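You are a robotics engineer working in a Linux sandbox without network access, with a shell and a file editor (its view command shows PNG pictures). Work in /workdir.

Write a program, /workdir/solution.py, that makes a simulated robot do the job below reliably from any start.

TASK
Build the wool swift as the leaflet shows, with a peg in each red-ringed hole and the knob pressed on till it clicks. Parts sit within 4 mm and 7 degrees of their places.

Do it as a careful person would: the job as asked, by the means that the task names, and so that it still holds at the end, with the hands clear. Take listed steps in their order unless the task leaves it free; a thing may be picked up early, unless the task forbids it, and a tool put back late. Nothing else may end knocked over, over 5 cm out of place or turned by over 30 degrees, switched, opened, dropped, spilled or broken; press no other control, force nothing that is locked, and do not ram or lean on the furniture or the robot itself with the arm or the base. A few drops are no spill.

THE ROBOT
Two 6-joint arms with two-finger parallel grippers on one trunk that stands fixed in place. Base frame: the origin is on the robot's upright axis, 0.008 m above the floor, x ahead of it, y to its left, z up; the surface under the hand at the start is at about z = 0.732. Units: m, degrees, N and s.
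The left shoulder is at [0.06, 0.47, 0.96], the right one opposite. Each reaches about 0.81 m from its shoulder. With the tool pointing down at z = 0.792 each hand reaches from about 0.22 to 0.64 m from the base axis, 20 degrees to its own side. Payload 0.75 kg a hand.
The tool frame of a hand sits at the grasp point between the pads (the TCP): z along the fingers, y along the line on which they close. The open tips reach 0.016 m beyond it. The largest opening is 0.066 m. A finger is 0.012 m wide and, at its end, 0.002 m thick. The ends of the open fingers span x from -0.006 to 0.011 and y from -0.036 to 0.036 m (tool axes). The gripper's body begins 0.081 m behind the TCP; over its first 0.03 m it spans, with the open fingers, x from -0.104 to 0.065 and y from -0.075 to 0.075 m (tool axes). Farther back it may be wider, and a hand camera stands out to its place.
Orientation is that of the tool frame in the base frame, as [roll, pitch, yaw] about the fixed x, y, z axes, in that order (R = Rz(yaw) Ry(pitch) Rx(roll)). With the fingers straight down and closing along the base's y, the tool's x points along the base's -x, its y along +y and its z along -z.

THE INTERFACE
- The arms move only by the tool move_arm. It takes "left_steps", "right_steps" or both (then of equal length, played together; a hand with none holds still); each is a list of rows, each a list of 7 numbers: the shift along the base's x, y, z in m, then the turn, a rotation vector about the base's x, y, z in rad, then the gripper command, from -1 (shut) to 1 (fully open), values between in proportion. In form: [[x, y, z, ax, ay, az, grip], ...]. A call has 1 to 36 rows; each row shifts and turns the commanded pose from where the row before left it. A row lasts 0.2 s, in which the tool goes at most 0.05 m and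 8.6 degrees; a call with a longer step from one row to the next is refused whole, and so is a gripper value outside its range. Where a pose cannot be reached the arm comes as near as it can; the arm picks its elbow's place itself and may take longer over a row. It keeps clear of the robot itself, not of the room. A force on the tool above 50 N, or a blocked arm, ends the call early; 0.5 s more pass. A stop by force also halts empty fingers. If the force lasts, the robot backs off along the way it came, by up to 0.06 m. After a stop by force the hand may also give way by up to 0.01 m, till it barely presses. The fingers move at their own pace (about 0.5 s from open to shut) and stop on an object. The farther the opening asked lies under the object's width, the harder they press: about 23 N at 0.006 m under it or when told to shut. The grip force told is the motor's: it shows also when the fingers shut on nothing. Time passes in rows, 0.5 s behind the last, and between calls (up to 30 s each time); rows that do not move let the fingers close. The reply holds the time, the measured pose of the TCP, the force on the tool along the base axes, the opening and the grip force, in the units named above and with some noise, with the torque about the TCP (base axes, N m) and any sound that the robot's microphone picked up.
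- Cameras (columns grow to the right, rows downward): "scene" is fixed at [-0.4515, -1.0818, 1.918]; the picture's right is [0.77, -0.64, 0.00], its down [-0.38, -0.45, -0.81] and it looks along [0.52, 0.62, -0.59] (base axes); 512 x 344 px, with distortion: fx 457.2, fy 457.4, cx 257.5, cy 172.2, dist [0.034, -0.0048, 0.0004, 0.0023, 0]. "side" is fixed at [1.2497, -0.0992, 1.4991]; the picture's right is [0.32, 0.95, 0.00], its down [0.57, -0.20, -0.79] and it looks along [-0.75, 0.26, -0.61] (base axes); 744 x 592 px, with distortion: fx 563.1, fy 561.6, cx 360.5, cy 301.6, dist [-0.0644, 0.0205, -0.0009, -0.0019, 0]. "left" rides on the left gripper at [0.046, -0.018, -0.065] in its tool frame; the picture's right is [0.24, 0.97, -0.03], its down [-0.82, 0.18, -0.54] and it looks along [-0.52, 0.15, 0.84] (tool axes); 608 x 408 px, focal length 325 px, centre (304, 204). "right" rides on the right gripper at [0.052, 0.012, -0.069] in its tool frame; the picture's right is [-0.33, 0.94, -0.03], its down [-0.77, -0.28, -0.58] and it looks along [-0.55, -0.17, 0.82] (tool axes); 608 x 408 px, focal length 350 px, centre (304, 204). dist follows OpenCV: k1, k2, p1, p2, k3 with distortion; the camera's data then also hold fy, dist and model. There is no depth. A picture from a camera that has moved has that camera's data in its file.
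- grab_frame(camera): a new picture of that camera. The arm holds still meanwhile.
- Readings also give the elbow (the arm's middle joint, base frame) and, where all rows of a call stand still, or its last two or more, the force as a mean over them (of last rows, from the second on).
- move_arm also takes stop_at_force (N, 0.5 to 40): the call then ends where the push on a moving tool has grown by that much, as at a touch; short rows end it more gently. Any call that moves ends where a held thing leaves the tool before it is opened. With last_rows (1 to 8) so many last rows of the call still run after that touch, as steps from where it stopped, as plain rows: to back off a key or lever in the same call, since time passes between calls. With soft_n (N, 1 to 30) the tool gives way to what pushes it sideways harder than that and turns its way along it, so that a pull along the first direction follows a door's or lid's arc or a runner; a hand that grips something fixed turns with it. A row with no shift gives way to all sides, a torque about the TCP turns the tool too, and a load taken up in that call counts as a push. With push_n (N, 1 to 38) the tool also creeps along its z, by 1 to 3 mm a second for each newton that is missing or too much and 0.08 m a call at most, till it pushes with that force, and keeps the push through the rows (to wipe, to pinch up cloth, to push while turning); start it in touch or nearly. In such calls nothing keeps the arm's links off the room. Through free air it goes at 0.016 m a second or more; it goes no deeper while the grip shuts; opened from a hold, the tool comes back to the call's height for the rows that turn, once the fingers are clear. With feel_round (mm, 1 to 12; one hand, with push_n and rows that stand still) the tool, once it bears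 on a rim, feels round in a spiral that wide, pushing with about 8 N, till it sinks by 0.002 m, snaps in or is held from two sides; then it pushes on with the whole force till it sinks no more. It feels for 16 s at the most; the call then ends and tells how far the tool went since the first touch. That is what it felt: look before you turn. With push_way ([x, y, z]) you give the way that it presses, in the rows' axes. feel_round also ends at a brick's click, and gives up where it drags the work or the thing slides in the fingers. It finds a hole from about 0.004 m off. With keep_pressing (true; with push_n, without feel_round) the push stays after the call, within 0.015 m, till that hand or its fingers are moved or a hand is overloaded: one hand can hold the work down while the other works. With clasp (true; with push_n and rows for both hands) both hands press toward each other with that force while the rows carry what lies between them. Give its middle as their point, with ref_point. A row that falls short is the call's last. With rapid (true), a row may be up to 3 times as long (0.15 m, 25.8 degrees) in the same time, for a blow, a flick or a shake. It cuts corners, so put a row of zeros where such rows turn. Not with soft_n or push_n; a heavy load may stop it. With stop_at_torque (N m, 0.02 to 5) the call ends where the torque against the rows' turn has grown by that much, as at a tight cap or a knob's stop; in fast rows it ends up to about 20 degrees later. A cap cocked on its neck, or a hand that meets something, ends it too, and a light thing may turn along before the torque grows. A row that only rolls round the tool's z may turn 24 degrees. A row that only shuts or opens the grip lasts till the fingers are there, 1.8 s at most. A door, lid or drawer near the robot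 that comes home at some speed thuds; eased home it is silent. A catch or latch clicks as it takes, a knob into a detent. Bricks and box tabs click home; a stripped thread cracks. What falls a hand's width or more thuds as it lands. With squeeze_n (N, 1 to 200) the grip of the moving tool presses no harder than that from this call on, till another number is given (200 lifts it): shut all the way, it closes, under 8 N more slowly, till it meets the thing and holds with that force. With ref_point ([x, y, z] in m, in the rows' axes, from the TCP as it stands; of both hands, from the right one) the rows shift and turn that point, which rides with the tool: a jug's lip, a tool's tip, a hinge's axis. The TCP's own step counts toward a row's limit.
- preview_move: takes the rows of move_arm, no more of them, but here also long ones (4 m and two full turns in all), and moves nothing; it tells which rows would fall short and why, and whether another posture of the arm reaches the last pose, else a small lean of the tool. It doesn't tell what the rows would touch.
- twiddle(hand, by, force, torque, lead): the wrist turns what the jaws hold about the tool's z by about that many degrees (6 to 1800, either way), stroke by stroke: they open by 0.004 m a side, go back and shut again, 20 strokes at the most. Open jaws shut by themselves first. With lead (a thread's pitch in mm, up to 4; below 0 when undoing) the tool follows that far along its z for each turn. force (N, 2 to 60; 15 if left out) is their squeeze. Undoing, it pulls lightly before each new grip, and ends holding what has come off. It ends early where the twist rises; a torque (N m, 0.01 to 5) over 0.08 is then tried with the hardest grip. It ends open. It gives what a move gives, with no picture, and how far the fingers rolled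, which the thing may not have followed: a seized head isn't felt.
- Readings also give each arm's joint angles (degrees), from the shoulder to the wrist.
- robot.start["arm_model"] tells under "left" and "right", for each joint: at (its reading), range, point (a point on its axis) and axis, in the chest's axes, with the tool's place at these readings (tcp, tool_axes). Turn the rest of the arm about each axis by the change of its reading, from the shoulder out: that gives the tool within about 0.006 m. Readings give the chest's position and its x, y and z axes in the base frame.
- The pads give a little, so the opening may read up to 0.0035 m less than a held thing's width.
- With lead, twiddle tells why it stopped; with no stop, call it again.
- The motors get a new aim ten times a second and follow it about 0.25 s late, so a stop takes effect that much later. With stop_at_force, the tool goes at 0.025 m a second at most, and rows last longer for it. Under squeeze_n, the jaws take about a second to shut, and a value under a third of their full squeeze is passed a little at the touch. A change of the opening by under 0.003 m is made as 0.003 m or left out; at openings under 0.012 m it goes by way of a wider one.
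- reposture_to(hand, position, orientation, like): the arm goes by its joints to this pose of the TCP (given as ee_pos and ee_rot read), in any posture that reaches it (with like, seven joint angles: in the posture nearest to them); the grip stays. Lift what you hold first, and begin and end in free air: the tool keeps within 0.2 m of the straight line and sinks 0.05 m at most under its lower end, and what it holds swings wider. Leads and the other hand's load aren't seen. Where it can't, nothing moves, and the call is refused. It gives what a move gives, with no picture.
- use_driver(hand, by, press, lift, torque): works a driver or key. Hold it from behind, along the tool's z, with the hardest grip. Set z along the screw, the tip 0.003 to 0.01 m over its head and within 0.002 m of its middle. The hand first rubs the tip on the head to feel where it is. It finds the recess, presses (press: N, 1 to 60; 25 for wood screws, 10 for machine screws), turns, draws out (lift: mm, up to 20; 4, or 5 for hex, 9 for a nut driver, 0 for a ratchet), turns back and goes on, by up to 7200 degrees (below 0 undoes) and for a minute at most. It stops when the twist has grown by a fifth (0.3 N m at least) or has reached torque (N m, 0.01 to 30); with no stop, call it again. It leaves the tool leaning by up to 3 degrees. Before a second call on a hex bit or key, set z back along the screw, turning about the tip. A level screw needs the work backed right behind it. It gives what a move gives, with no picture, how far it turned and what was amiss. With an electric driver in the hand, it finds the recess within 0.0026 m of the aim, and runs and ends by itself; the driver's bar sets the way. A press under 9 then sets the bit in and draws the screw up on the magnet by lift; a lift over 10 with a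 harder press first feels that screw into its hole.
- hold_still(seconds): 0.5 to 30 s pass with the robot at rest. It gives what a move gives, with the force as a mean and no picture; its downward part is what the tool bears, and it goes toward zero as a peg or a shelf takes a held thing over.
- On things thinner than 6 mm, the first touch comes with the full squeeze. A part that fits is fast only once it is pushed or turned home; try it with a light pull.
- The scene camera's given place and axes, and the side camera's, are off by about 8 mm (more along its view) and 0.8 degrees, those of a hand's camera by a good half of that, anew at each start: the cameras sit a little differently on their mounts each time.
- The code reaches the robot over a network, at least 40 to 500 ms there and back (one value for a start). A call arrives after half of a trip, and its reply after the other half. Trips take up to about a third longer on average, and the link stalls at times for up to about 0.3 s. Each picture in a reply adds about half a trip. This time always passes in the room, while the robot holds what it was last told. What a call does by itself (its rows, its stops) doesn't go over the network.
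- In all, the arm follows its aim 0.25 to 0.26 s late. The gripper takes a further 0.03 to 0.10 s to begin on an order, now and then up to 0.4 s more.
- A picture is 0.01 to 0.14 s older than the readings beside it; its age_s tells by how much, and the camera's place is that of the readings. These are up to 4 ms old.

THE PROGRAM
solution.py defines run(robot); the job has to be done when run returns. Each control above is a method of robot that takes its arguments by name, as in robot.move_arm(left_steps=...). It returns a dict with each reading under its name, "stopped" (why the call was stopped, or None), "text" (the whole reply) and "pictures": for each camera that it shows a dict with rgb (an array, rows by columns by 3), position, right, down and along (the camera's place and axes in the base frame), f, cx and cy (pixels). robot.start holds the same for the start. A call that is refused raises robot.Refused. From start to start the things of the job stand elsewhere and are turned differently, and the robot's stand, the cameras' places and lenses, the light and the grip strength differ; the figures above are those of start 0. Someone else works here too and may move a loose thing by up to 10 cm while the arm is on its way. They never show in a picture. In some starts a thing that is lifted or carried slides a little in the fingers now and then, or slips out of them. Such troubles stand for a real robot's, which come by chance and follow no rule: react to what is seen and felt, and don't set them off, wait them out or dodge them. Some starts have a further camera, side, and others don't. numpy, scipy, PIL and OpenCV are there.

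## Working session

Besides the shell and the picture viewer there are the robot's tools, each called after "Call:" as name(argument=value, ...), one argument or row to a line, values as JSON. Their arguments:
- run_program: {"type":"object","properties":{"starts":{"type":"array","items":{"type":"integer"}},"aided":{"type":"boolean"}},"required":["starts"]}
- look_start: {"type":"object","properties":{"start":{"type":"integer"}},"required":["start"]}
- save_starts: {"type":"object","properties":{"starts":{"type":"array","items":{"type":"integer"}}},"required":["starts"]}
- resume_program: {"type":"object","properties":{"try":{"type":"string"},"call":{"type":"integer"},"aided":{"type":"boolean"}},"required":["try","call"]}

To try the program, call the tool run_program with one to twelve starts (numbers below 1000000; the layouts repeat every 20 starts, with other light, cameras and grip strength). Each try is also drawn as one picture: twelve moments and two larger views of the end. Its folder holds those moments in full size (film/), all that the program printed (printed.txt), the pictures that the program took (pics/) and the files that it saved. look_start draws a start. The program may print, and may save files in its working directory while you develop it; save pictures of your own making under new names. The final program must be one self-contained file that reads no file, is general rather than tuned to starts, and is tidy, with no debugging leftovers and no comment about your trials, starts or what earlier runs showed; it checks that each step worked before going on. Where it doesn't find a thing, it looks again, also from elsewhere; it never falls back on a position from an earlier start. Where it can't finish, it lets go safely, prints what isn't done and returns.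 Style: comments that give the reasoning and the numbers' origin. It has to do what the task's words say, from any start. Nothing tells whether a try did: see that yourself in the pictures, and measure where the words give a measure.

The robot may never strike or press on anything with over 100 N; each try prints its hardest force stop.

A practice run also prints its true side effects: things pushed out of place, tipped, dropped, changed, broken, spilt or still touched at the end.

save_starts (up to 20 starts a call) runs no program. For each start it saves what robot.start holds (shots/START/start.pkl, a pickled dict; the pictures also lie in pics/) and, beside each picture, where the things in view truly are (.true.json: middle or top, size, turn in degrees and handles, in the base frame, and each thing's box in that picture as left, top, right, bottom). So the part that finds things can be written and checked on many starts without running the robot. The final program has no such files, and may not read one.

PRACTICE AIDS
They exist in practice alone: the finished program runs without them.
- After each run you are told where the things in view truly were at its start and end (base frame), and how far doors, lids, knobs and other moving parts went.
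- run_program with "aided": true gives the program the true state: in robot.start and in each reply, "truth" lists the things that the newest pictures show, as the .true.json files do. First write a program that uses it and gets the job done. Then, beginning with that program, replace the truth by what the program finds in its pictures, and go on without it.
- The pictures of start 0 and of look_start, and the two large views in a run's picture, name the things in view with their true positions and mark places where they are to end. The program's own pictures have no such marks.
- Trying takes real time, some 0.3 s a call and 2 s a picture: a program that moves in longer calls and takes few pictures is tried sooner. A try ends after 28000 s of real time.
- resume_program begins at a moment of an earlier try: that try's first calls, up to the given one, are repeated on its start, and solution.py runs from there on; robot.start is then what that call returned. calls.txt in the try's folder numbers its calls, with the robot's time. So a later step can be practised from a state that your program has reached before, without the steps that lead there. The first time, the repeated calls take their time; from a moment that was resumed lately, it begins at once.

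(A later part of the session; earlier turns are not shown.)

```bash
cd /workdir && cat src/40_fit.py src/45_search.py src/50_part.py
```

```text
# ---------------------------------------------------------------- fitting a shape to the edges in pictures

SWEEP = 32   # an edge is sought this many steps to either side of where it is expected


class Fit:
    """The pose near a guess at which a shape's edges lie best on those in some views.

    The shape may shift along and turn about the axes of a pivot frame, and grow, by about the seven spreads.
    support is 0 where the edges agree only by chance and nears 1 where all are plain to see. The worst side counts
    most in it, which gives away a shape that merely nestles against something else's edge.
    """

    def __init__(self, shape, guess, pivot, spread, views, others=()):
        self.shape, self.views, self.others = shape, views, others
        self.pivot, self.offset, self.spread = pivot, inverse(pivot) @ guess, np.array(spread)
        self.state, self.information = np.zeros(7), np.eye(7)
        self.support = 0.0
        for search in (True, False, False):
            if not self.measure():
                break
            if search:
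                self.search()
            self.refine()
        self.pose = self.pose_at(self.state * (np.arange(7) < 6))
        self.growth = 1 + self.state[6] * self.spread[6]

    def pose_at(self, state):
        change = state * self.spread
        return moved(self.pivot, change) @ self.offset @ np.diag([1 + change[6]] * 3 + [1])

    def motion(self, points):
        """How points of the shape move with each number of the state."""
        now = apply(self.pose_at(self.state), points)
        return np.stack([apply(self.pose_at(self.state + d), points) - now for d in 0.01 * np.eye(7)]) / 0.01

    def doubt(self, point):
        """How uncertain the place of a point of the shape is left, in its worst direction."""
        motion = self.motion(point)
        return np.sqrt(np.linalg.eigvalsh(motion.T @ np.linalg.solve(self.information, motion)).max())

    def measure(self):
        """Finds the likeliest edges across every visible piece of the outline."""
        frame, rigid = self.pose_at(self.state), self.pose_at(self.state * (np.arange(7) < 6))
        slopes, profiles, sides = [], [], []
        for view in self.views:
            eye = apply(inverse(rigid), view.eye)
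            middles, spans = self.shape.outline(eye)
            seen = view.shows(apply(frame, middles), self.others)
            seen[seen] = ~self.shape.hides(middles[seen] + unit(eye - middles[seen]) * 1.5 * MM, eye, -0.3 * MM)
            if not seen.any():
                continue
            points, spans = apply(frame, middles[seen]), spans[seen] @ frame[:3, :3].T
            pixels = view.project(points)
            along = view.project(points + spans / 2) - view.project(points - spans / 2)
            across = unit(along) @ [[0, 1], [-1, 0]]
            # A step is what a pixel's blur and a quarter of a millimetre's error in the shape come to.
            step = np.hypot(0.7, 0.25 * MM * view.focal / norm(points - view.eye))[:, None]
            slopes.append(np.sum((view.project(points + 0.01 * self.motion(middles[seen])) - pixels) * across, 2).T
                          / 0.01 / step)
            outward = unit(np.cross(spans, points - view.eye))
            outward *= np.sign(np.sum(outward * (points - apply(frame, self.shape.middle)), 1, keepdims=True))
            sides.append(np.maximum(outward @ np.r_[spokes(8), [UP]].T, 0) ** 4)
            lines = pixels[:, None] + np.arange(-SWEEP - 2, SWEEP + 3)[:, None] * (across * step)[:, None]
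            profiles.append(np.mean([sample(view.tones, lines + k * along[:, None], border=cv2.BORDER_REPLICATE)
                                     for k in np.linspace(-0.45, 0.45, 7)], 0))
        if sum(map(len, slopes)) < 12:
            self.support = 0.0
            return False
        self.origin, self.slopes, self.sides = self.state, np.concatenate(slopes), np.concatenate(sides)
        profiles = np.concatenate(profiles)
        contrast = norm(profiles[:, 2:] - profiles[:, :-2])
        before, here, after = contrast[:, :-2], contrast[:, 1:-1], contrast[:, 2:]
        # An edge counts by how far it stands out from the felt's speckle or whatever else the line crosses.
        clutter = 2 * np.median(here, 1, keepdims=True) + 6
        strength = here ** 2 / (here ** 2 + clutter ** 2) * ((here > before) & (here >= after))
        best = np.argsort(-strength, 1)[:, :8]
        self.strengths = np.take_along_axis(strength, best, 1)
        self.places = best - SWEEP + np.take_along_axis(np.clip(vertex_offset(before, here, after), -1, 1), best, 1)
        return True

    def agreement(self, shifts, width):
        """How well each piece, shifted across by so many steps, lies on each of its edges."""
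        return self.strengths * np.exp(-0.5 * ((self.places - shifts[..., None]) / width) ** 2)

    def search(self):
        """Tries a swarm of poses with a narrowing tolerance, since the nearest edge may be the wrong one."""
        random = np.random.default_rng(0)
        some = random.permutation(len(self.slopes))[:600]
        stiffness = self.slopes.T @ self.slopes / len(self.slopes)
        swarm = random.normal(size=(1200, 7)) * random.uniform(0.2, 1.2, (1200, 1))
        for width in (5, 3.5, 2.5, 1.8, 1.3, 1.0):
            table = self.agreement(np.arange(-SWEEP - 8, SWEEP + 8.1, 0.5)[:, None], width).max(2)
            rows = np.clip(np.rint(2 * (swarm @ self.slopes[some].T + SWEEP + 8)), 0, len(table) - 1).astype(int)
            score = table[rows, some].mean(1) - 0.004 * np.sum(swarm ** 2, 1)
            leaders = swarm[np.argsort(-score)[:40]]
            scatter = np.linalg.cholesky(np.linalg.inv(stiffness * (3 / width) ** 2 + 4 * np.eye(7)))
            swarm = np.r_[leaders, np.repeat(leaders, 15, 0) + random.normal(size=(600, 7)) @ scatter.T]
        self.state = leaders[0]

    def refine(self):
        pieces = np.arange(len(self.slopes))
        for width in (2, 1.6, 1.3, 1.3, 1.3):
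            shifts = self.slopes @ (self.state - self.origin)
            agreement = self.agreement(shifts, width)
            choice = agreement.argmax(1)
            weight = 0.3 * agreement[pieces, choice]   # neighbouring pieces err together, so each counts for less
            self.information = self.slopes.T @ (self.slopes * weight[:, None]) + np.eye(7)
            pull = self.slopes.T @ (weight * (self.places[pieces, choice] - shifts))
            self.state = self.state + np.linalg.solve(self.information, pull - self.state)
        chance = self.agreement(np.arange(-SWEEP, SWEEP, 2.0)[:, None], width).max(2).mean(0)
        gain = (agreement.max(1) - chance) / (1 - chance)
        overall = gain.sum() / (len(gain) + 10)
        self.support = (overall + 2 * np.min((gain @ self.sides + 2 * overall) / (self.sides.sum(0) + 3))) / 3


# ---------------------------------------------------------------- finding things

CELL, LAYER = 1.5 * MM, 4 * MM   # the search's steps in plan and in height


class Search:
    """Where within a region some views may show a shape.

    The views are laid on a level plane. Edges at that very height fall together and add up; the felt's speckle and
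    all that is higher or lower cancel out. An edge is a complex number whose angle is twice its normal's.
    """

    def __init__(self, views, corners):
        self.views, self.low, self.high = views, corners[:, :2].min(0), corners[:, :2].max(0)
        borders = ConvexHull(corners[:, :2]).equations
        self.inside = np.all(level_grid(self.low, self.high, CELL, 1) @ borders.T < 0, -1)
        self.level_edges = functools.cache(self.level_edges)

    def edges_by_view(self, height):
        """For each view: the window of the grid that it covers, the grid there, its edges and their weights."""
        whole = level_grid(self.low, self.high, CELL, height)
        for view in self.views:
            coarse = whole[::8, ::8]
            seen = np.argwhere(view.frames(view.project(coarse)) & (norm(coarse - view.eye) < 0.55))
            if len(seen) < 20:
                continue
            window = tuple(slice(8 * first, 8 * last + 8) for first, last in zip(seen.min(0), seen.max(0)))
            grid = whole[window]
            tones = blur(view.from_above(view.tones, grid), 0.7)
            along_x, along_y = cv2.Sobel(tones, -1, 0, 1, scale=1 / 8), cv2.Sobel(tones, -1, 1, 0, scale=1 / 8)
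            xx, yy, xy = [(a * b) @ np.ones(3, np.float32)
                          for a, b in ((along_x, along_x), (along_y, along_y), (along_x, along_y))]
            edges = (xx - yy + 2j * xy) / (xx + yy + 2 * cv2.blur(xx + yy, (15, 15)) + 6)
            ahead = (grid - view.eye) @ view.pose[:3, 2]
            weight = cv2.erode(view.from_above(view.unscreened, grid), np.ones((7, 7))) * (ahead > 0.03)
            yield view, window, grid, edges, weight / (1 + (ahead / 0.35) ** 4)

    def mean_map(self, layers):
        total = np.zeros(self.inside.shape, np.complex64)
        weights = np.full(self.inside.shape, 0.3, np.float32)   # what a single far view shows is not yet believed
        for window, values, weight in layers:
            total[window] += values * weight
            weights[window] += weight
        return total / weights

    def level_edges(self, height):
        return self.mean_map((window, edges, weight) for _, window, _, edges, weight in self.edges_by_view(height))

    def lying(self, shape, rest, turns, count):
        """Likely poses of a shape that rests like this, turned by any of these angles, by its outline from above."""
        eye = apply(inverse(rest), [1e-3, 1e-3, 100])
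        middles, spans = shape.outline(eye)
        points, spans = apply(rest, middles), unit(spans @ rest[:3, :3].T)
        level = (abs(spans[:, 2]) < 0.5) & ~shape.hides(middles + unit(eye) * 1.5 * MM, eye, -0.3 * MM)
        points, spans = points[level], spans[level]
        places, normals = points[:, :2] @ [1, 1j] / CELL, -(spans[:, :2] @ [1, 1j]) ** 2
        heights = np.rint(points[:, 2] / LAYER) * LAYER
        # Its four sides count alike, and the worst most, or any long straight edge would pass for a bar.
        sides = np.where(abs(spans[:, 0]) > abs(spans[:, 1]), points[:, 1] > 0, 2 + (points[:, 0] > 0))
        normals /= np.bincount(sides)[sides]
        rim = int(abs(places).max()) + 2
        layers = {height: [np.pad(part(self.level_edges(height)), rim) for part in (np.real, np.imag)]
                  for height in set(heights)}
        rows, columns = self.inside.shape
        best, best_turn = np.zeros((2, rows, columns), np.float32)
        for turn in turns:
            scores = np.zeros((4, rows, columns), np.float32)
            for place, normal, height, side in zip(places * np.exp(1j * turn), normals * np.exp(2j * turn), heights, sides):
                x, y = rim + round(place.real), rim + round(place.imag)
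                for layer, factor in zip(layers[height], (normal.real, normal.imag)):
                    cv2.scaleAdd(layer[x:x + rows, y:y + columns], factor, scores[side], scores[side])
            score = (scores.min(0) + scores.mean(0)) / 2
            best_turn[score > best] = turn
            best = np.maximum(best, score)
        return [pose(spot, rot_z(best_turn[cell])) @ rest for cell, spot in self.peaks(best, count)]

    def standing(self, rest, ribs, count):
        """Likely poses of an upright round shape, by its two sides at some (radius, height) ribs."""
        def sides(radius, height):
            for view, window, grid, edges, weight in self.edges_by_view(rest[2, 3] + height):
                across = unit(grid[..., :2] - view.eye[:2]) @ [[0, 1], [-1, 0]]
                response = (edges * (across @ [1, -1j]) ** 2).real.astype(np.float32)
                cells = np.moveaxis(np.indices(response.shape), 0, -1)
                one, other = [sample(response, (cells + k * across * radius / CELL)[..., ::-1]) for k in (-1, 1)]
                yield window, (np.minimum(one, other) + (one + other) / 2) / 2, weight

        score = np.mean([self.mean_map(sides(*rib)).real for rib in ribs], 0)
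        return [shifted(rest, spot) for _, spot in self.peaks(score, count)]

    def peaks(self, score, count):
        cells = np.argwhere((score == cv2.dilate(score, np.ones((11, 11)))) & (score > 0) & self.inside)
        for cell in cells[np.argsort(-score[tuple(cells.T)])[:count]]:
            yield tuple(cell), np.r_[self.low + cell * CELL, 0]


# ---------------------------------------------------------------- the kit

PAD = np.array([2.5, 0, 7]) * MM   # the middle of the fingers' pads in the tool frame


def grip_at(point, lean, bite=0.0):
    """The tool's pose in a part's frame: pads at a point or a bite short of it, leaning about the part's y."""
    return pose(point, rot_y(-lean) @ FINGERS_DOWN) @ pose(-PAD - bite * UP)


def resting(shape, axes, level):
    """The pose at which a shape, turned like this, rests on a level with its middle over the origin."""
    lowest = (shape.corners @ axes[2]).min()
    return pose([*-axes[:2] @ shape.middle, level - lowest], axes)


class Part:
    """A part of the kit. Its frame has z up as it sits in the swift, from the middle of its underside."""

    contrast = 1.0   # how plainly its edges show, against wood's

    def __init__(self, name, shape, width):
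        self.name, self.shape = name, shape
        self.width = width                   # between the fingers
        self.girth, self.height = 2 * shape.high[1], shape.high[2]
        self.pose = None
        self.holders = []                    # the poses at which the board has a holder for it
        self.mounted = False
        self.takes = []                      # the tool poses that it has been reached for with
        self.setbacks = 0

    @property
    def body(self):
        return self.shape, self.pose

    @property
    def middle(self):
        return apply(self.pose, self.shape.middle)

    def lookalikes(self):
        """The poses that only a close look tells from its supposed one."""
        return [self.pose]

    def withdrawn(self, tool, grip):
        """A tool pose moved back along the fingers till their tips are 24 mm clear of the part."""
        points = apply(inverse(grip), self.shape.skin)
        between = points[abs(points[:, 0] - PAD[0]) < 0.026]
        return tool @ pose((between[:, 2].min() - 0.04) * UP)


class Bar(Part):
    """A foot or an arm."""

    slant = 0.6   # the sine of how far from level the fingers may close on it

    def __init__(self, name, size, notch_up, scale, holes=()):
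        self.make_shape = functools.partial(bar_shape, size, notch_up, scale, holes)
        super().__init__(name, self.make_shape(), size[1] * scale * MM)

    def equivalents(self, frame):
        """The frames that put it at the very same place."""
        return [frame, frame @ pose(axes=rot_z(np.pi))]

    def attitudes(self):
        """How it may be laid down on the way to its seat."""
        return [np.eye(3)]

    def grips(self):
        """Costs and grips: as near the middle as the crossing bar lets the fingers be."""
        for beside, side, lean in itertools.product((16, 26, 45), (-1, 1), range(-40, 41, 10)):
            point = [side * (self.width / 2 + beside * MM), 0, self.height / 2 + 4 * MM]
            yield (beside / 30) ** 2 + (lean / 45) ** 2, grip_at(point, lean * DEG)

    def candidates(self, search, level, count, askew):
        """Likely poses on a level: flat, or askew, as when one side rests on the board's edge."""
        turns = np.arange(0, np.pi, 4.5 * MM / self.shape.high[0])
        return [frame for roll in ((-26, -13, 13, 26) if askew else (0,))
                for frame in search.lying(self.shape, resting(self.shape, rot_x(roll * DEG), level), turns, count)]

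    def may_look(self, colour):
        """Wood is warm in colour or burnt out to white, never green."""
        red, green, blue = colour
        return red > 0.97 * green and red > blue


class Round(Part):
    """A part from the lathe, with the heights in mm at which it may be gripped, the best first."""

    slant = 0.2
    profile, grip_heights, bores = [], [], ()

    def __init__(self, name, scale):
        self.radii, self.heights = np.transpose(self.profile) * scale * MM
        shape = turned_shape(self.profile, scale, self.bores)
        super().__init__(name, shape, 2 * self.radius_at(self.grip_heights[0] * MM))

    def radius_at(self, height):
        return np.interp(height, self.heights, self.radii)

    def equivalents(self, frame):
        level = bearing(frame[2, :2])   # the turn that makes y level
        return [frame @ pose(axes=rot_z(level + turn * DEG)) for turn in range(0, 360, 15)]

    def attitudes(self):
        return [np.eye(3), rot_y(np.pi / 2)]

    def grips(self):
        """Costs and grips. A little lean shows the part's tip to the camera; a rod that lies takes fingertips."""
        upright = tilt_of(self.pose) < 30 * DEG
        bites, leans = ((0,), range(-60, 61, 5)) if upright else ((0, 5, 8.5), range(-180, 180, 5))
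        for (rank, height), bite, lean in itertools.product(enumerate(self.grip_heights), bites, leans):
            cost = 0.2 * rank + 0.2 * bite + min(((lean - 15) / 45) ** 2, 3)
            yield cost, grip_at(height * MM * UP, lean * DEG, bite * MM)

    def candidates(self, search, level, count, askew):
        """Likely poses on a level: upright, by its top or its sides, or askew, which is on its side."""
        if askew:
            turns = np.arange(0, 2 * np.pi, 6 * MM / self.height)
            return search.lying(self.shape, resting(self.shape, rot_y(np.pi / 2), level), turns, count)
        ribs = [(self.radius_at(z), z) for z in self.height * np.array([0.38, 0.5, 0.62, 0.78, 0.92])]
        return (search.lying(self.shape, pose(level * UP), [0], count)
                + search.standing(pose(level * UP), ribs[:5 if self.height > 2 * self.width else 3], count))


class Spindle(Round):
    profile, grip_heights = SPINDLE, [44]
    contrast = 0.75   # it mirrors the felt

    def may_look(self, colour):
        return min(colour) > 0.6 * max(colour) and 45 < min(colour) < 215


class Bush(Round):
    profile, grip_heights, bores = BUSH, [13.5, 8], (CENTRE_HOLE, CENTRE_HOLE)

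    def may_look(self, colour):
        return min(colour) > 0.6 * max(colour)


class Knob(Round):
    profile, grip_heights, bores = KNOB, [14, 9], (KNOB_HOLE,)

    def may_look(self, colour):
        return colour[0] > 1.5 * max(colour[1:])

    def lookalikes(self):
        """From afar it is a red ball, whether it stands, lies on its side or rests on its dome."""
        return [pose(self.middle, rot_z(turn * DEG) @ rot_y(tilt * DEG)) @ pose(-self.shape.middle)
                for tilt, step in ((0, 360), (90, 20), (125, 30), (155, 60), (180, 360)) for turn in range(0, 360, step)]


class Peg(Round):
    profile, grip_heights = PEG, [50, 62, 74]

    def may_look(self, colour):
        red, green, blue = colour
        return red > 1.1 * blue and 0.58 * red < green < 1.03 * red
```

```bash
cd /workdir && cat src/60_bench.py
```

```text
# ---------------------------------------------------------------- the bench: what is where, and getting about

# Poses for the first look round, varied so that every joint's error shows. The TCP's x, its y to the arm's own
# side, its height over the table, then the lean outward, the lean sideways and the spin in degrees.
SURVEY = [(0.33, 0.30, 0.30, -20, 0, 0), (0.24, 0.33, 0.22, -15, 10, 60), (0.42, 0.35, 0.26, -25, -10, 80),
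          (0.50, 0.33, 0.22, -15, 0, 10), (0.52, 0.28, 0.26, 5, 10, -70), (0.40, 0.24, 0.20, -15, -12, -50),
          (0.27, 0.16, 0.24, -15, 0, 30), (0.42, 0.12, 0.27, 0, 12, 70), (0.33, 0.03, 0.22, -5, 0, 10),
          (0.38, -0.03, 0.17, 25, 0, 45), (0.44, 0.02, 0.19, 25, -10, -40), (0.46, 0.06, 0.18, 20, 5, 110),
          (0.36, 0.02, 0.17, 10, 10, -85), (0.45, 0.05, 0.18, 30, 0, 0)]
REST = (0.32, 0.38, 0.24, -5, 0, 0)
# Where parts may lie, from the board's middle: up to the table's near edge and its ends, and a little beyond the board.
WORK_AREA = box((-0.19, -0.58, 0), (0.29, 0.58, 0))
TABLE_HEIGHT = 0.75   # roughly, as described; the felt's own height comes from the calibration
ROOM = 0.02           # kept from all things on the way: the arm was found to stray by 4 mm, and 16 at the most
SEEN, PLAIN = 0.22, 0.36   # supports from which a fit is believed, and beyond doubt; wrong ones get about 0.1


def survey_pose(arm, x, y, height, lean, side_lean, spin):
    place = np.array([x, y * arm.side, TABLE_HEIGHT + height])
    axes = rot_z(bearing(place - arm.shoulder)) @ rot_y(-lean * DEG) @ rot_x(arm.side * side_lean * DEG)
    return pose(place, axes @ rot_z(arm.side * spin * DEG) @ FINGERS_DOWN)


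def cheapest(options, *further_costs):
    """The cheapest of (cost, option) pairs. Further costs are slow, so they are asked only where they can matter."""
    least, best = np.inf, None
    for cost, option in sorted(options, key=lambda pair: pair[0]):
        for further_cost in further_costs:
            cost += further_cost(option) if cost < least else 0
        if cost < least:
            least, best = cost, option
    return least, best


def spreads(shift, rise, roll, turn):
    """What a Fit lets a resting part do, from mm and degrees."""
    return [shift * MM, shift * MM, rise * MM, roll * DEG, min(roll, turn) * DEG, turn * DEG, 0]


class Bench:
    """The robot's knowledge of the board and the parts, and its ways of looking and moving among them."""

    def __init__(self, robot):
        self.arms = left, right = Arm(robot, "left"), Arm(robot, "right")
        left.other, right.other = right, left
        self.parts = []
        self.level = TABLE_HEIGHT                # of the felt
        self.board, self.scale = None, 1.0
        self.ground, self.fixtures, self.clutter = [], [(PLATFORM, np.eye(4))], []

    # ---- moving

    def bodies(self, without=None):
        """All that stands on the ground."""
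        absent = [without] + [arm.held for arm in self.arms]
        return self.fixtures + [part.body for part in self.parts if part.pose is not None and part not in absent]

    def route(self, arm, goal, other_joints):
        """The ways that take the tool to a pose: straight out into free air, across, and straight in; or None."""
        obstacles, other_arm = self.bodies() + self.ground, arm.other.laden(other_joints)

        def room(joints):
            points = skin_of(arm.laden(joints))
            return min(clearance(points, obstacles, 2 * ROOM), clearance(points, other_arm, 2 * ROOM) - 0.01)

        def exits(start):
            tool, least = arm.tool_at(start), min(room(start) - 2 * MM, ROOM)
            if room(start) > ROOM:
                yield 0, [start]
            home = unit(survey_pose(arm, *REST)[:3, 3] - tool[:3, 3])
            for toll, direction in ((1, UP), (1.3, -tool[:3, 2]), (1.5, unit(UP + home)), (1.7, home)):
                for distance in (0.02, 0.04, 0.07, 0.11, 0.17):
                    way = arm.line(tool, shifted(tool, distance * direction))
                    if not way or min(map(room, way[-4:])) < least:
                        break
                    if room(way[-1]) > ROOM:
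                        yield toll * distance, [start, *way]

        def blocked(ends):
            across = arm.swing(ends[0][-1], ends[1][-1], 0.02)
            return 0 if all(room(joints) > 0.9 * ROOM for joints in across[2::4] + across) else np.inf

        pairs = itertools.product(exits(arm.aim), exits(arm.reach(goal)))
        _, ends = cheapest([(a + b, (out, back)) for (a, out), (b, back) in pairs], blocked)
        return ends and (ends[0][1:], arm.swing(ends[0][-1], ends[1][-1]), ends[1][-2::-1])

    def travel(self, arm, goal, has_priority=True):
        """Takes the tool to a pose; the other arm is parked first if it is in the way."""
        ways = self.route(arm, goal, arm.other.joints)
        if ways is None and has_priority:
            self.park(arm.other, has_priority=False)
            ways = self.route(arm, goal, arm.other.joints)
        if ways is None:
            raise Unreachable(f"the {arm.name} arm has no free way")
        arm.move(*ways)

    def park(self, arm, has_priority=True):
        rest = survey_pose(arm, *REST)
        if norm(arm.miss(rest, PAD)) > 0.04:
            self.travel(arm, rest, has_priority)

    # ---- looking

    def look(self, points, earlier=(), arms=None, distance=0.16, keep_off=()):
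        """A new view of some points, from another side than the earlier views and with little in the way."""
        centre = points.mean(0)
        points = points[::len(points) // 60 + 1]
        sights = [unit(centre - view.eye) for view in earlier]
        options = []
        for arm in arms or [arm for arm in self.arms if not arm.held]:
            camera, radial = arm.camera, bearing(centre - arm.shoulder)
            for turn, lean, side_lean in itertools.product(range(-90, 91, 30), range(-20, 56, 15), range(-40, 41, 20)):
                axes = rot_z(radial + turn * DEG) @ rot_y(-lean * DEG) @ rot_x(side_lean * DEG) @ FINGERS_DOWN
                # The fingers fill the picture's lower corners, so aim with its middle or its upper half.
                for row, farther in itertools.product((-0.35, -0.05), (1, 1.25, 1.6)):
                    sight = axes @ camera[:3, :3] @ unit(np.array([0, row, 1]))
                    tool = pose(centre - sight * distance * farther - axes @ camera[:3, 3], axes)
                    sameness = sum(np.exp((sight @ other - 1) / 0.2) for other in sights)
                    options.append((arm.strain(tool) + 3 * sameness + 2 * farther + (sight[2] + 0.7) ** 2 * 4
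                                    + norm(arm.miss(tool, PAD)), (arm, tool)))

        def hindrance(option):
            arm, tool = option
            own = arm.bodies(arm.joints_for(tool), FULL_OPENING)
            busy = arm.other.bodies(arm.other.joints, arm.other.gap) if arm.other.held else []
            load = arm.other.laden(arm.other.joints) if busy else []
            skin = skin_of(own)
            if clearance(skin, self.bodies() + self.ground + self.clutter + load + list(keep_off), 0.033) < 0.033:
                return np.inf
            eye = tool @ arm.camera
            local = apply(inverse(eye), points)
            outside = np.any(abs(local[:, :2]) > local[:, 2:] * [0.8, 0.55], 1)
            return 4 * np.mean(outside | hidden_by(own[:2] + busy + self.fixtures[:1], points, eye[:3, 3], 2 * MM))

        def cut_off(option):
            other = option[0].other
            stance = other.joints if other.held else other.reach(survey_pose(other, *REST))
            return np.inf if self.route(*option, stance) is None else 0

        _, choice = cheapest(sorted(options, key=lambda pair: pair[0])[:500], hindrance, cut_off)
        if choice is None:
            raise Unreachable("there is no place to look from")
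        arm, tool = choice
        self.travel(arm, tool)
        if arm.opening < FULL_OPENING:
            arm.set_opening(FULL_OPENING)
        return View(arm)

    def look_at(self, part, earlier=(), arms=None):
        distance = 0.14 + 0.25 * norm(part.shape.high - part.shape.low)
        return self.look(apply(part.pose, part.shape.skin), earlier, arms, distance)

    def fit(self, part, guess, views, spread):
        heading = guess[:3, 0] if tilt_of(guess) < 45 * DEG or isinstance(part, Bar) else guess[:3, 2]
        pivot = pose(apply(guess, part.shape.middle), rot_z(bearing(heading)))
        loads = [arm.laden(arm.joints)[-1] for arm in self.arms if arm.held]
        return Fit(part.shape, guess, pivot, spread, views, self.bodies(part) + loads)

    def refit(self, part, views, spread=spreads(4, 2, 3, 3), guesses=()):
        """Corrects a part's pose by these views; tells whether they show it near its supposed pose or a guess."""
        fits = [self.fit(part, guess, views, spread) for guess in guesses or [part.pose]]
        fit = max(fits, key=lambda each: each.support)
        trace("refit", part.name, "support", fit.support, "moved", (apply(fit.pose, part.shape.middle) - part.middle) / MM, "tilt", tilt_of(fit.pose) / DEG, "doubt", fit.doubt(part.shape.middle) / MM, show=(views, part.shape, fit.pose))
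        seen = fit.support > SEEN * part.contrast
        if seen:
            part.pose = fit.pose
        return seen

    def colour_of(self, shape, frame, views, others):
        """The colour of what the views show at a shape's upper half."""
        points = apply(frame, shape.middle + 0.7 * (shape.skin - shape.middle))
        points = points[points[:, 2] >= np.percentile(points[:, 2], 65)]
        seen = [(view, points[view.shows(points, others)]) for view in views]
        colours = [sample(view.rgb, view.project(spots)[None])[0] for view, spots in seen if len(spots)]
        return np.median(np.concatenate(colours), 0) if colours else np.zeros(3)

    # ---- finding

    def find(self, parts, search, levels):
        """Gives poses to as many of some like parts as a search shows at these levels; tells whether to all."""
        part, fits = parts[0], []
        for askew, enough in ((False, PLAIN), (True, SEEN)):
            for each in parts:
                each.pose = None
            guesses = [guess for level in levels for guess in part.candidates(search, level, len(parts) + 5, askew)]
            for guess in guesses + ([] if askew else part.holders):
                if self.is_vacant(part, guess, 0.5):
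                    fit = self.fit(part, guess, search.views, spreads(3, 3, 6, 2 if isinstance(part, Bar) else 6))
                    trace("   candidate", part.name, guess[:3, 3].round(3), "support", fit.support, "tilt", tilt_of(fit.pose) / DEG, self.colour_of(part.shape, fit.pose, search.views, self.bodies()), self.is_likely(part, fit)) if fit.support > 0.15 else 0
                    if fit.support > SEEN * part.contrast and self.is_likely(part, fit):
                        fits.append(fit)
            for each in parts:
                _, best = cheapest((-fit.support, fit) for fit in fits if self.is_vacant(each, fit.pose, 0.12))
                if best and best.support > enough * part.contrast:
                    each.pose = best.pose
                    trace("found", each.name, each.middle.round(3), "support", best.support, "tilt", tilt_of(each.pose) / DEG)
            if parts[-1].pose is not None:
                return True
        return False

    def is_vacant(self, part, frame, share):
        """Whether no more than a share of the part would be inside other parts at this pose."""
        points = apply(frame, part.shape.middle + 0.8 * (part.shape.skin - part.shape.middle))
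        inside = [shape.contains(apply(inverse(at), points)) for shape, at in self.bodies(part)[len(self.fixtures):]]
        return not inside or np.any(inside, 0).mean() <= share

    def is_likely(self, part, fit):
        """Whether a fit has the part's colour, and is not sunk into the ground."""
        return (clearance(apply(fit.pose, part.shape.skin), self.ground, MM) > -3.5 * MM
                and part.may_look(self.colour_of(part.shape, fit.pose, fit.views, self.bodies())))

    def recognise(self, part, views):
        """Adds two close views of where a part is thought to be; tells whether they show it."""
        views.append(self.look_at(part, views[-1:]))
        views.append(self.look_at(part, views[-1:], [views[-1].arm]))
        turning = 3 if isinstance(part, Bar) else 6
        return self.refit(part, views[-2:], spreads(4, 2, turning, turning), part.lookalikes())

    def locate(self, part):
        """Returns two close views of a part. If it is gone, it is sought round about there, then all over the table."""
        views, last = [], part.pose
        if last is not None and self.recognise(part, views):
            return views
        # It may lie on the table, on the felt, or on any bar.
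        tops = [each.pose[2, 3] + each.height for each in self.parts if isinstance(each, Bar) and each.mounted]
        levels = [self.level, self.table, *np.unique(np.rint(np.array([self.level + 0.021, *tops]) / LAYER)) * LAYER]
        everywhere = [apply(self.board, [x, y, 0]) for x, ys in ((-0.09, (-0.46, 0.46)), (0.12, (0.46, -0.46)))
                      for y in np.linspace(*ys, 7)]
        rounds = [everywhere] if last is None else [[*part.middle[:2], self.level] + 0.07 * spokes(5), everywhere]
        for spots in rounds:
            for spot in spots:
                with contextlib.suppress(Unreachable):
                    views.append(self.look(spot + 0.08 * spokes(12), views[-2:], distance=0.25))
            for _ in range(2):   # the close views of a false find rule it out the second time
                if not self.find([part], Search(list(views), apply(self.board, WORK_AREA)), levels):
                    break
                with contextlib.suppress(Unreachable):
                    if self.recognise(part, views):
                        return views[-2:]
            part.pose = last
        raise Setback(f"the {part.name} is nowhere to be seen")

    @property
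    def table(self):
        return self.level - BOARD[2] * self.scale * MM

    def survey(self):
        """Looks round with both hands, calibrates them, finds the board, and returns the views."""
        def visit(arm, *where):
            arm.move(arm.swing(arm.aim, arm.solve(survey_pose(arm, *where))))

        for arm in self.arms:
            visit(arm, *SURVEY[0])
        views = []
        for ahead in (0.0, 0.05):
            for arm in self.arms:
                for x, *rest in SURVEY:
                    visit(arm, x + ahead, *rest)
                    views.append(View(arm))
                visit(arm, *REST)
            self.level, doubt = calibrate(self.arms, views, TABLE_HEIGHT)
            trace("level", self.level, "doubt", doubt / MM)
            if doubt < 0.5 * MM:
                self.find_board(views)
                return views
        raise Setback("the arms could not be calibrated on the felt")

    def find_board(self, views):
        """The board's pose and the kit's scale: roughly from where the green ends, then by the edges."""
        def green_within(image, size):
            rows, columns = 2 * np.rint(size / 6).astype(int) + 1
            return cv2.boxFilter(image, -1, (columns, rows), normalize=False, borderType=cv2.BORDER_CONSTANT)

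        grid = level_grid(*WORKSPACE, 3 * MM, self.level)
        green, seen = np.sum([[view.from_above(image, grid) * (norm(grid - view.eye) < 0.6)
                               for image in (view.felt() * view.unscreened, view.unscreened)] for view in views], 0)
        share, middle = np.minimum(green / (seen + 1), 0.5), grid.mean((0, 1))
        options = []
        for turn in np.arange(-20, 21) * DEG:
            turned = (grid - middle) @ rot_z(turn).T + middle
            upright = sample(share, (turned - grid[0, 0])[..., 1::-1] / (3 * MM))
            for scale in np.arange(0.86, 1.1, 0.01):
                felt = (BOARD[:2] - 2 * BOARD_RIM) * scale
                inner, exact, outer = [green_within(upright, felt + border) for border in (-30, 0, 30)]
                score = (exact - inner) - (outer - exact)
                options.append((-score.max(), (pose(turned.reshape(-1, 3)[score.argmax()], rot_z(turn)), scale)))
        self.board, self.scale = cheapest(options)[1]
        for _ in range(2):
            fit = Fit(board_shape(self.scale), self.board, self.board, [6 * MM, 8 * MM, 0, 0, 0, DEG, 0.015], views)
            trace("board", fit.pose[:3, 3], bearing(fit.pose[:3, 0]) / DEG, self.scale * fit.growth, "support", fit.support, fit.state)
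            self.board, self.scale = fit.pose, self.scale * fit.growth
        if fit.support < SEEN:
            raise Setback("the board is not to be seen")
        half, thickness = BOARD[:2] / 2, BOARD[2]
        slabs = [box((*-half, -thickness), (*half, 0)), box((-400, -900, -50), (900, 900, -thickness))]
        self.ground = [(Shape(slabs, scale=self.scale, spacing=500), self.board)]
        shelf = box((60, 595, -100), (900, 900, 900))   # it stands at the table's left end
        self.fixtures += [(board_shape(self.scale), self.board), (Shape([shelf], spacing=500), self.board)]
        # What lies beyond the board is not the kit's and is not looked into: looks keep well above it.
        beyond = box((half[0] + 30, -900, 0), (900, 900, 120))
        self.clutter = [(Shape([beyond], scale=self.scale, spacing=500), self.board)]
```

```bash
cd /workdir && cat src/70_build.py
```

```text
# ---------------------------------------------------------------- building

ARMS_TO_FEET = 40 * DEG   # the light arm's turn against the light foot in the leaflet's view from above
HOVER = 14 * MM           # how far over its first touch a part is looked at
HOLE_FLOOR = 4            # mm of wood under the foot's blind hole
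KNOB_GAP = 3.5            # mm between arms and knob: 4.8 as it rests on the spindle, 2 once it has clicked


class Seat:
    """Where a part is to go: its pose there, how far above that it first touches, and what it goes onto."""

    def __init__(self, frame, depth=0.0, bases=(), mouth=None):
        self.pose, self.depth, self.bases = frame, depth, bases
        self.slant = np.zeros(3) if mouth is None else (mouth - frame[:3, 3]) * [1, 1, 0] / depth

    def at(self, height):
        """The part's pose at this height on its way in."""
        return shifted(self.pose, height * UP + self.slant * np.clip(height, 0, self.depth))


class Builder(Bench):
    """Puts the swift together."""

    def take_stock(self):
        views = self.survey()
        scale = self.scale
        self.foot, self.cross_foot = Bar("foot", FOOT, True, scale), Bar("cross foot", FOOT, False, scale)
        self.light_arm = Bar("light arm", ARM, True, scale, PEG_HOLES)
        self.dark_arm = Bar("dark arm", ARM, False, scale, PEG_HOLES)
        self.spindle = Round("spindle", SPINDLE, scale, [44], is_grey)
        self.spindle.contrast = 0.75   # it mirrors the felt
        self.bush = Round("bush", BUSH, scale, [13.5], is_pale, bore=CENTRE_HOLE)
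        self.knob = Round("knob", KNOB, scale, [15], is_red)
        self.pegs = [Round(f"peg {number}", PEG, scale, [50, 62, 74], is_yellowish) for number in (1, 2, 3, 4)]
        self.parts = [self.foot, self.cross_foot, self.spindle, self.bush, self.light_arm, self.dark_arm, self.knob,
                      *self.pegs]
        search = Search(views, apply(self.board, WORK_AREA))
        # The plainest things first, so that their edges are not taken for a smaller thing's.
        for alike in ([self.dark_arm, self.light_arm], [self.cross_foot, self.foot], self.pegs, [self.knob],
                      [self.bush], [self.spindle]):
            self.find(alike, search, [self.level, self.table])
            for part in alike:
                if part.pose is None:
                    self.seek(part)
        for light, dark in ((self.foot, self.cross_foot), (self.light_arm, self.dark_arm)):
            dark.pose, light.pose = sorted((light.pose, dark.pose),
                                           key=lambda frame: self.colour_of(dark.shape, frame, views, ())[1])
        self.rings = [ring for bar in (self.light_arm, self.dark_arm) for ring in self.find_rings(bar, views)]

    def find_rings(self, bar, views):
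        """The red-ringed holes of an arm, one in each half, as (arm, place along it)."""
        def redness(x):
            points = apply(bar.pose, ([x, 0, ARM[2]] + 0.41 * RING * spokes(16)) * self.scale * MM)
            seen = [(view, points[view.shows(points)]) for view in views]
            tones = [sample(view.tones, view.project(spots)[None])[0] for view, spots in seen if len(spots)]
            return np.median(np.concatenate(tones) @ [0, 1, -1]) if tones else -np.inf

        place = abs(max(PEG_HOLES, key=redness))
        trace("rings", bar.name, place, [round(redness(x)) if np.isfinite(redness(x)) else None for x in PEG_HOLES])
        bar.shape = bar.make_shape((-place, place))
        return [(bar, side * place * self.scale * MM) for side in (-1, 1)]

    # ---- where things go

    def choose_site(self):
        """A pose for the foot at which the swift stands clear of the other parts and both hands reach all of it.

        Best is midway between the shoulders, just clear of the robot's stand, with each foot pointing at a shoulder.
        """
        def crowding(site):
            crossed = [site, site @ pose(axes=rot_z(np.pi / 2))]
            feet = np.concatenate([apply(frame, self.foot.shape.skin[::3]) for frame in crossed])
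            if np.any(abs(apply(inverse(self.board), feet)[:, :2]) > BOARD[:2] * self.scale * MM / 2):
                return np.inf
            raised = pose((self.foot.height + self.bush.height) * UP, rot_z(ARMS_TO_FEET))
            arms = np.concatenate([apply(frame @ raised, self.light_arm.shape.skin[::3]) for frame in crossed])
            late = self.fixtures + [part.body for part in (self.knob, *self.pegs)]
            rooms = np.array([clearance(feet, self.bodies(self.foot), 0.06), clearance(arms, late, 0.06)])
            return np.sum((0.06 / rooms - 1) ** 2) if rooms.min() > 0.01 else np.inf

        options = []
        for x, y, turn in itertools.product(np.arange(0.36, 0.56, 0.015), np.arange(-0.12, 0.13, 0.02),
                                            range(-40, 41, 10)):
            site = pose([x, y, self.level], rot_z((50 + turn) * DEG))
            reach = max(norm((site[:3, 3] - arm.shoulder)[:2]) for arm in self.arms)
            options.append((((reach - 0.55) / 0.06) ** 2 + (turn / 25) ** 2, site))
        cost, site = cheapest(options, crowding)
        if site is None:
            raise Setback("there is no room for the swift")
        trace("site", site[:3, 3], bearing(site[:3, 0]) / DEG, cost)
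        return site

    def seat_of(self, part):
        """The part's seat on the swift as that was last seen."""
        def upright(place, height, turn=0.0):
            return pose([*place[:2], self.level + height], rot_z(turn))

        def across(bar):
            return bearing(bar.pose[:3, 0]) + np.pi / 2

        if part is self.foot:
            return Seat(self.site)
        feet = self.foot.height
        if part is self.cross_foot:
            return Seat(upright(self.foot.middle, 0, across(self.foot)), feet, [self.foot])
        hole = apply(self.cross_foot.pose, feet * UP)
        floor = HOLE_FLOOR * self.scale * MM
        if part is self.spindle:
            return Seat(upright(hole, floor), feet - floor, [self.foot, self.cross_foot])
        tip, length = apply(self.spindle.pose, self.spindle.height * UP), floor + self.spindle.height
        if part is self.bush:
            return Seat(upright(hole, feet), length - feet, [self.cross_foot, self.spindle], tip)
        under = feet + self.bush.height
        if part is self.light_arm:
            turn = across(self.cross_foot) + ARMS_TO_FEET
            return Seat(upright(self.spindle.middle, under, turn), length - under, [self.cross_foot, self.spindle], tip)
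        if part is self.dark_arm:
            return Seat(upright(self.light_arm.middle, under, across(self.light_arm)), length - under, [self.light_arm])
        if part is self.knob:
            over = under + self.dark_arm.height + KNOB_GAP * self.scale * MM
            return Seat(upright(apply(self.dark_arm.pose, self.dark_arm.height * UP), over), length - over, [self.dark_arm])
        bar, place = self.rings[self.pegs.index(part)]
        tenon = PEG[2][1] * self.scale * MM
        return Seat(pose(apply(bar.pose, [place, 0, bar.height]) - tenon * UP), tenon, [bar])

    def is_seated(self, part):
        """Whether the part, as last seen, is within a little less than the 4 mm and 7 degrees that are asked."""
        offset = inverse(self.seat_of(part).pose) @ part.pose
        turn = abs(wrap(bearing(offset[:3, 0]), np.pi))
        trace("seated?", part.name, offset[:3, 3] / MM, "tilt", tilt_of(offset) / DEG, "turn", turn / DEG)
        if tilt_of(offset) > 6 * DEG or abs(offset[2, 3]) > 3.5 * MM:
            return False
        if part is self.foot:   # it need only be handy
            return self.cross_foot.mounted or (norm(offset[:2, 3]) < 8 * MM and turn < 6 * DEG)
        return norm(offset[:2, 3]) < 3.5 * MM and (turn < 6 * DEG or part not in (self.cross_foot, self.dark_arm))

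    # ---- picking up

    def hand_for(self, arm, part, frame, grip, play, obstacles):
        """The cost and the tool pose of the best way round to have this grip on a part at this pose."""
        def crowding(tool):
            bodies = arm.bodies(arm.joints_for(tool), part.width + play)
            fingers, rest = skin_of(bodies[:2]), skin_of(bodies[2:])
            beside_fingers = clearance(fingers, obstacles, 0.02)
            beside_rest = clearance(rest, obstacles + self.ground, 0.03)
            # A finger that brushes a loose neighbour only pushes it aside; anything more is out of the question.
            if beside_fingers < -4 * MM or beside_rest < 3 * MM or clearance(fingers, self.ground, MM) < 0:
                return np.inf
            return 3 * np.exp(-beside_fingers / (4 * MM)) + 4 * np.exp(-beside_rest / (8 * MM))

        tools = [frame @ pose(axes=rot_z(turn)) @ grip for turn in part.turns]
        slant = 0.6 if isinstance(part, Bar) else 0.2   # how far from level the fingers may close
        return cheapest([(arm.strain(tool), tool) for tool in tools if abs(tool[2, 1]) < slant], crowding)

    def plan_grip(self, part, start, goal):
        """The cost of the best way to take a part from a pose to another, and (arm, grip, play, tool at the start)."""
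        obstacles = self.bodies(part)
        least, best = np.inf, None
        for (cost, grip), arm in itertools.product(sorted(part.grips(), key=lambda pair: pair[0]), self.arms):
            if cost >= least:
                break
            cost += self.hand_for(arm, part, goal, grip, part.plays[1], obstacles)[0]
            for rank, play in enumerate(part.plays):
                if cost + 0.4 * rank ** 2 < least:
                    taking, take = self.hand_for(arm, part, start, grip, play, obstacles)
                    if cost + 0.4 * rank ** 2 + taking < least:
                        least, best = cost + 0.4 * rank ** 2 + taking, (arm, grip, play, take)
        return least, best

    def stopover(self, part, goal):
        """A free place on the felt to which a part can be moved as it lies, and from which it reaches the goal."""
        others = self.bodies(part)
        lowest = apply(part.pose, part.shape.corners)[:, 2].min()
        resting = shifted(part.pose, -np.r_[part.middle[:2], lowest])
        options = []
        for x, y, turn in itertools.product(np.linspace(-0.12, 0.12, 5), np.linspace(-0.36, 0.36, 13), range(0, 360, 30)):
            spot = apply(self.board, [x, y, 0])
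            frame = pose(spot, rot_z(turn * DEG)) @ resting
            room = clearance(apply(frame, part.shape.skin), others, 0.06)
            inward = min(((arm.shoulder - spot)[:2] for arm in self.arms), key=norm)
            if room > 0.02:   # best at half reach, with a lying part's top toward the shoulder
                options.append((((norm(inward) - 0.42) / 0.15) ** 2 + 1 - unit(inward) @ frame[:2, 2] + 0.06 / room, frame))
        for _, frame in sorted(options, key=lambda pair: pair[0])[:12]:
            if self.plan_grip(part, part.pose, frame)[1] and self.plan_grip(part, frame, goal)[1]:
                return frame
        raise Setback(f"no grip takes the {part.name} to its seat")

    @staticmethod
    def headroom(part, grip):
        """How far the hand has to rise from a grip to be well clear of the part."""
        return part.height - apply(grip, PAD)[2] + 0.033

    def pick_up(self, part, views, arm, grip, play, take):
        """Grips a part that these views have shown, as planned, and lifts it."""
        trace("grip", part.name, arm.name, "at", apply(grip, PAD) / MM, "lean", np.arcsin(grip[0, 2]) / DEG, "play", play / MM, "take", arm.joints_for(take) / DEG)
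        point = apply(inverse(part.pose) @ take, PAD)
        away = unit(UP - take[2, 1] * take[:3, 1]) * self.headroom(part, grip)
        self.park(arm.other)
        arm.opening = part.width + play
        self.travel(arm, shifted(take, away))
        # Someone may have moved it meanwhile, so look again from above it and with the fingers round it.
        for lowered in (False, True):
            views.append(View(arm))
            if not (self.refit(part, views[-1:], spreads(1, 0.5, 0.5, 1)) and self.refit(part, views)):
                arm.glide(shifted(take, away))
                raise Setback(f"the {part.name} has moved")
            take = shifted(take, apply(part.pose, point) - apply(take, PAD))
            if not lowered:
                arm.settle(shifted(take, away), PAD, 1.5 * MM, 3 * MM, 3)
                arm.glide(shifted(take, unit(away) * 2 * MM))
            arm.settle(take, PAD, 1.2 * MM, 1.5 * MM, 5)
        trace("take miss", arm.miss(take, PAD) / MM)
        arm.set_opening(0)
        trace("gap", arm.gap / MM, part.width / MM)
        if not arm.grips(part):
            arm.set_opening(part.width + play)
            arm.glide(shifted(take, away))
            raise Setback(f"the fingers missed the {part.name}")
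        arm.held, arm.hold = part, inverse(grip)
        arm.glide(shifted(take, 0.03 * UP), 6 * MM)   # slowly, out of the hole that it may stand in

    # ---- putting down

    def check_load(self, arm, seat, views):
        """Corrects how the part sits in the fingers and where its bases stand; tells whether the views show it."""
        part, pads = arm.held, arm.tool @ pose(PAD)
        # The pads fix the part sideways; it may slide between them and swivel about the line that they close on.
        spread = [4 * MM, 0.7 * MM, 5 * MM, DEG, 5 * DEG, DEG, 0]
        for x, swivel, z in itertools.product((0, -2, 2), repeat=3):
            guess = moved(pads, np.array([x, 0, z, 0, swivel, 0, 0]) * spread) @ pose(-PAD) @ arm.hold
            fit = Fit(part.shape, guess, pads, spread, views, self.bodies())
            trace("hold", part.name, (x, swivel, z), "support", fit.support, "state", fit.state * [4, .7, 5, 1, 5, 1, 0], "doubt", fit.doubt(np.zeros(3)) / MM, show=(views, part.shape, fit.pose))
            if fit.support > (PLAIN if x or swivel or z else SEEN) * part.contrast:
                if fit.doubt(np.zeros(3)) > 0.7 * MM:
                    break
                arm.hold = inverse(arm.tool) @ fit.pose
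                return all([self.refit(base, views, spreads(3, 1, 1, 3)) for base in seat.bases])
        return False

    def inspect_load(self, arm, seat):
        """Checks the part over its seat, with the other hand as an onlooker."""
        part = arm.held
        near = part.shape.skin[norm(part.shape.skin[:, :2]) < 0.06]
        points = np.concatenate([apply(frame, near) for frame in (arm.tool @ arm.hold, seat.pose)])
        swept = [(shape, shifted(frame, rise * UP)) for shape, frame in arm.bodies(arm.joints, FULL_OPENING)
                 for rise in np.array([0, self.headroom(part, inverse(arm.hold))]) - seat.depth - HOVER]
        views = [View(arm)]
        for _ in range(3):
            views.append(self.look(points, views, [arm.other], 0.2, swept))
            if self.check_load(arm, seat, views):
                return
        raise Setback(f"the {part.name} or its seat cannot be made out")

    def tool_for(self, arm, frame):
        """The tool pose nearest to the present one that has the held part at a pose, or at one that is as good."""
        turn = bearing((inverse(frame) @ arm.tool @ arm.hold)[:3, 1]) - np.pi / 2
        if isinstance(arm.held, Bar):
            turn -= wrap(turn, np.pi)
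        return frame @ pose(axes=rot_z(turn)) @ inverse(arm.hold)

    def lower(self, arm, seat):
        """Lowers the held part into its seat, with a light push at most; tells whether it is well in."""
        part, turned = arm.held, inverse(seat.pose) @ self.tool_for(arm, seat.pose)
        sink = functools.partial(arm.sink, lambda height: seat.at(height) @ turned, arm.hold[:3, 3], seat.depth)
        if part not in self.pegs or not seat.bases:
            return sink(1.2 * MM, (0, 0, 2, 4, 6)) < max(3 * MM, seat.depth - 6 * MM)
        # The arms rock under the lightest push, and throw their pegs as they spring back. So a peg is left to slide
        # down the second half of its hole, and whether it has met that hole has to be seen: it cannot be felt.
        sink(seat.depth / 2, (0, 0, 0))
        self.check_load(arm, seat, [View(arm), View(arm.other)])
        offset = (arm.tool @ arm.hold - self.seat_of(part).pose)[:3, 3]
        trace("peg offset", offset / MM)
        return norm(offset[:2]) < 3 * MM and offset[2] < seat.depth - 3 * MM

    def let_go(self, arm):
        part, here = arm.held, arm.tool
        arm.follow([arm.joints])   # takes the push off first, or the open hand would drop
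        part.pose, arm.held = part.tidied(here @ arm.hold), None
        arm.set_opening(part.width + part.plays[1])
        arm.glide(shifted(here, self.headroom(part, inverse(arm.hold)) * UP))

    def put_down(self, arm, place=None):
        """Puts the held part into its seat, or at another place."""
        part = arm.held
        seat = place or self.seat_of(part)
        _, put = self.hand_for(arm, part, seat.pose, inverse(arm.hold), part.plays[1], self.bodies())
        if put is None:
            raise Setback(f"the {part.name} cannot be put there as it is held")
        trace("put", arm.joints_for(put) / DEG)
        self.park(arm.other)
        self.travel(arm, shifted(put, (seat.depth + HOVER) * UP))
        for _ in range(3):
            self.inspect_load(arm, seat)
            seat = place or self.seat_of(part)
            if self.lower(arm, seat):
                self.let_go(arm)
                return
            arm.glide(self.tool_for(arm, seat.at(seat.depth + HOVER)), 6 * MM)
        raise Setback(f"the {part.name} does not go in")

    def press_knob(self):
        """Presses on the knob's dome, harder and harder, till it clicks. Fingers that grip it would slide."""
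        knob, opening, tips = self.knob, 13 * MM, 8.5 * MM   # tips this far apart centre themselves on the dome
        options = []
        for arm, lean in itertools.product(self.arms, (0, 10, 20, 30)):
            grip = grip_at(knob.height * UP, lean * DEG, tips)
            cost, tool = self.hand_for(arm, knob, pose(knob.pose[:3, 3]), grip, opening - knob.width, self.bodies(knob))
            options.append((cost + (lean / 20) ** 2, (arm, tool)))
        _, choice = cheapest(options)
        if choice is None:
            raise Setback("no hand gets at the knob")
        arm, tool = choice
        trace("press", arm.name, arm.joints_for(tool) / DEG, tilt_of(tool) / DEG)
        self.park(arm.other)
        arm.opening = opening
        self.travel(arm, shifted(tool, 0.03 * UP))
        arm.sink(lambda height: shifted(tool, height * UP), PAD + tips * UP, 2 * MM, -8 * MM, (0, *range(3, 40, 3)))
        arm.glide(shifted(tool, 0.03 * UP))

    # ---- the whole job

    def mount(self, part):
        """Does the next thing that it takes to have a part in its seat, and looks whether it is there now."""
        arm = next((arm for arm in self.arms if arm.held), None)
        if arm and arm.held is not part:
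            self.put_down(arm, Seat(arm.held.pose, 0.025))
            return
        if not arm:
            views = self.locate(part)
            if not self.is_seated(part):
                goal = self.seat_of(part).pose
                _, plan = self.plan_grip(part, part.pose, goal)
                if plan is None:
                    place = self.stopover(part, goal)
                    _, plan = self.plan_grip(part, part.pose, place)
                    self.pick_up(part, views, *plan)
                    self.put_down(plan[0], Seat(place))
                    return
                self.pick_up(part, views, *plan)
                arm = plan[0]
        if arm:
            self.put_down(arm)
            views = [View(arm), View(arm.other)]
            if not all([self.refit(each, views) for each in (*self.seat_of(part).bases, part)]) or not self.is_seated(part):
                raise Setback(f"the {part.name} is not seen in its seat")
            if part in self.pegs:   # the arms turn as one
                self.align(*self.seat_of(part).bases)
        if part is self.knob and not self.clicked:
            self.press_knob()
        part.mounted = part is not self.knob or self.clicked

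    @property
    def clicked(self):
        return any(arm.clicks for arm in self.arms)

    def align(self, bar):
        """Takes the other arm and the pegs to have turned along with this arm."""
        other = self.dark_arm if bar is self.light_arm else self.light_arm
        turn = np.sign(wrap(bearing(other.pose[:3, 0]) - bearing(bar.pose[:3, 0]))) * np.pi / 2
        other.pose = pose(bar.pose[:3, 3], rot_z(bearing(bar.pose[:3, 0]) + turn))
        for peg in self.pegs:
            if peg.mounted:
                peg.pose = self.seat_of(peg).pose

    def check_swift(self):
        """Looks the swift over; what is not seen in its seat has to be mounted anew."""
        mounted = [part for part in self.parts if part.mounted]
        covered = (self.spindle, self.bush) if self.light_arm.mounted else ()
        views = []
        for _ in range(3 if mounted else 0):
            views.append(self.look(skin_of([part.body for part in mounted]), views, distance=0.28))
        for part in mounted:
            place = self.seat_of(part).pose[:3, 3]
            turns = sorted(range(-90, 90, 4), key=abs) if part is self.light_arm else [0]
            guesses = [part.pose] + [pose(place, rot_z(turn * DEG) @ part.pose[:3, :3]) for turn in turns]
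            if part not in covered:
                part.mounted = any(self.refit(part, views, guess=guess) for guess in guesses) and self.is_seated(part)
            if part is self.light_arm and part.mounted and self.dark_arm.mounted:
                self.align(part)

    def recover(self):
        """After a setback: sees whether a hand still holds its part, and takes the hands out of the way."""
        for arm in self.arms:
            if arm.held:
                arm.set_opening(0)
                if not arm.grips(arm.held):
                    trace("DROPPED", arm.held.name)
                    under = arm.tool @ arm.hold
                    arm.held.pose, arm.held = shifted(under, (self.level - under[2, 3]) * UP), None
            if arm.tool[2, 3] < self.level + 0.15:
                arm.glide(shifted(arm.tool, 0.05 * UP))
        for arm in self.arms:
            self.park(arm)

    def build(self):
        self.take_stock()
        self.site = self.choose_site()
        right = self.arms[1]
        self.pegs.sort(key=lambda peg: norm(peg.middle - right.shoulder))
        self.parts[-4:] = self.pegs
        upset = False
        for _ in range(30):   # eleven parts, and the rest for mending
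            try:
                if upset:
                    self.recover()
                if upset or all(part.mounted for part in self.parts):
                    self.check_swift()
                upset = False
                part = next((part for part in self.parts if not part.mounted), None)
                if part is None:
                    break
                if part is self.knob:
                    self.rings.sort(key=lambda ring: -norm(apply(ring[0].pose, [ring[1], 0, 0]) - right.shoulder))
                self.mount(part)
            except Setback as setback:
                trace("SETBACK", setback)
                upset = True
        for arm in self.arms:
            self.park(arm)
        trace("END", [part.name for part in self.parts if not part.mounted])


def run(robot):
    Builder(robot).build()
```

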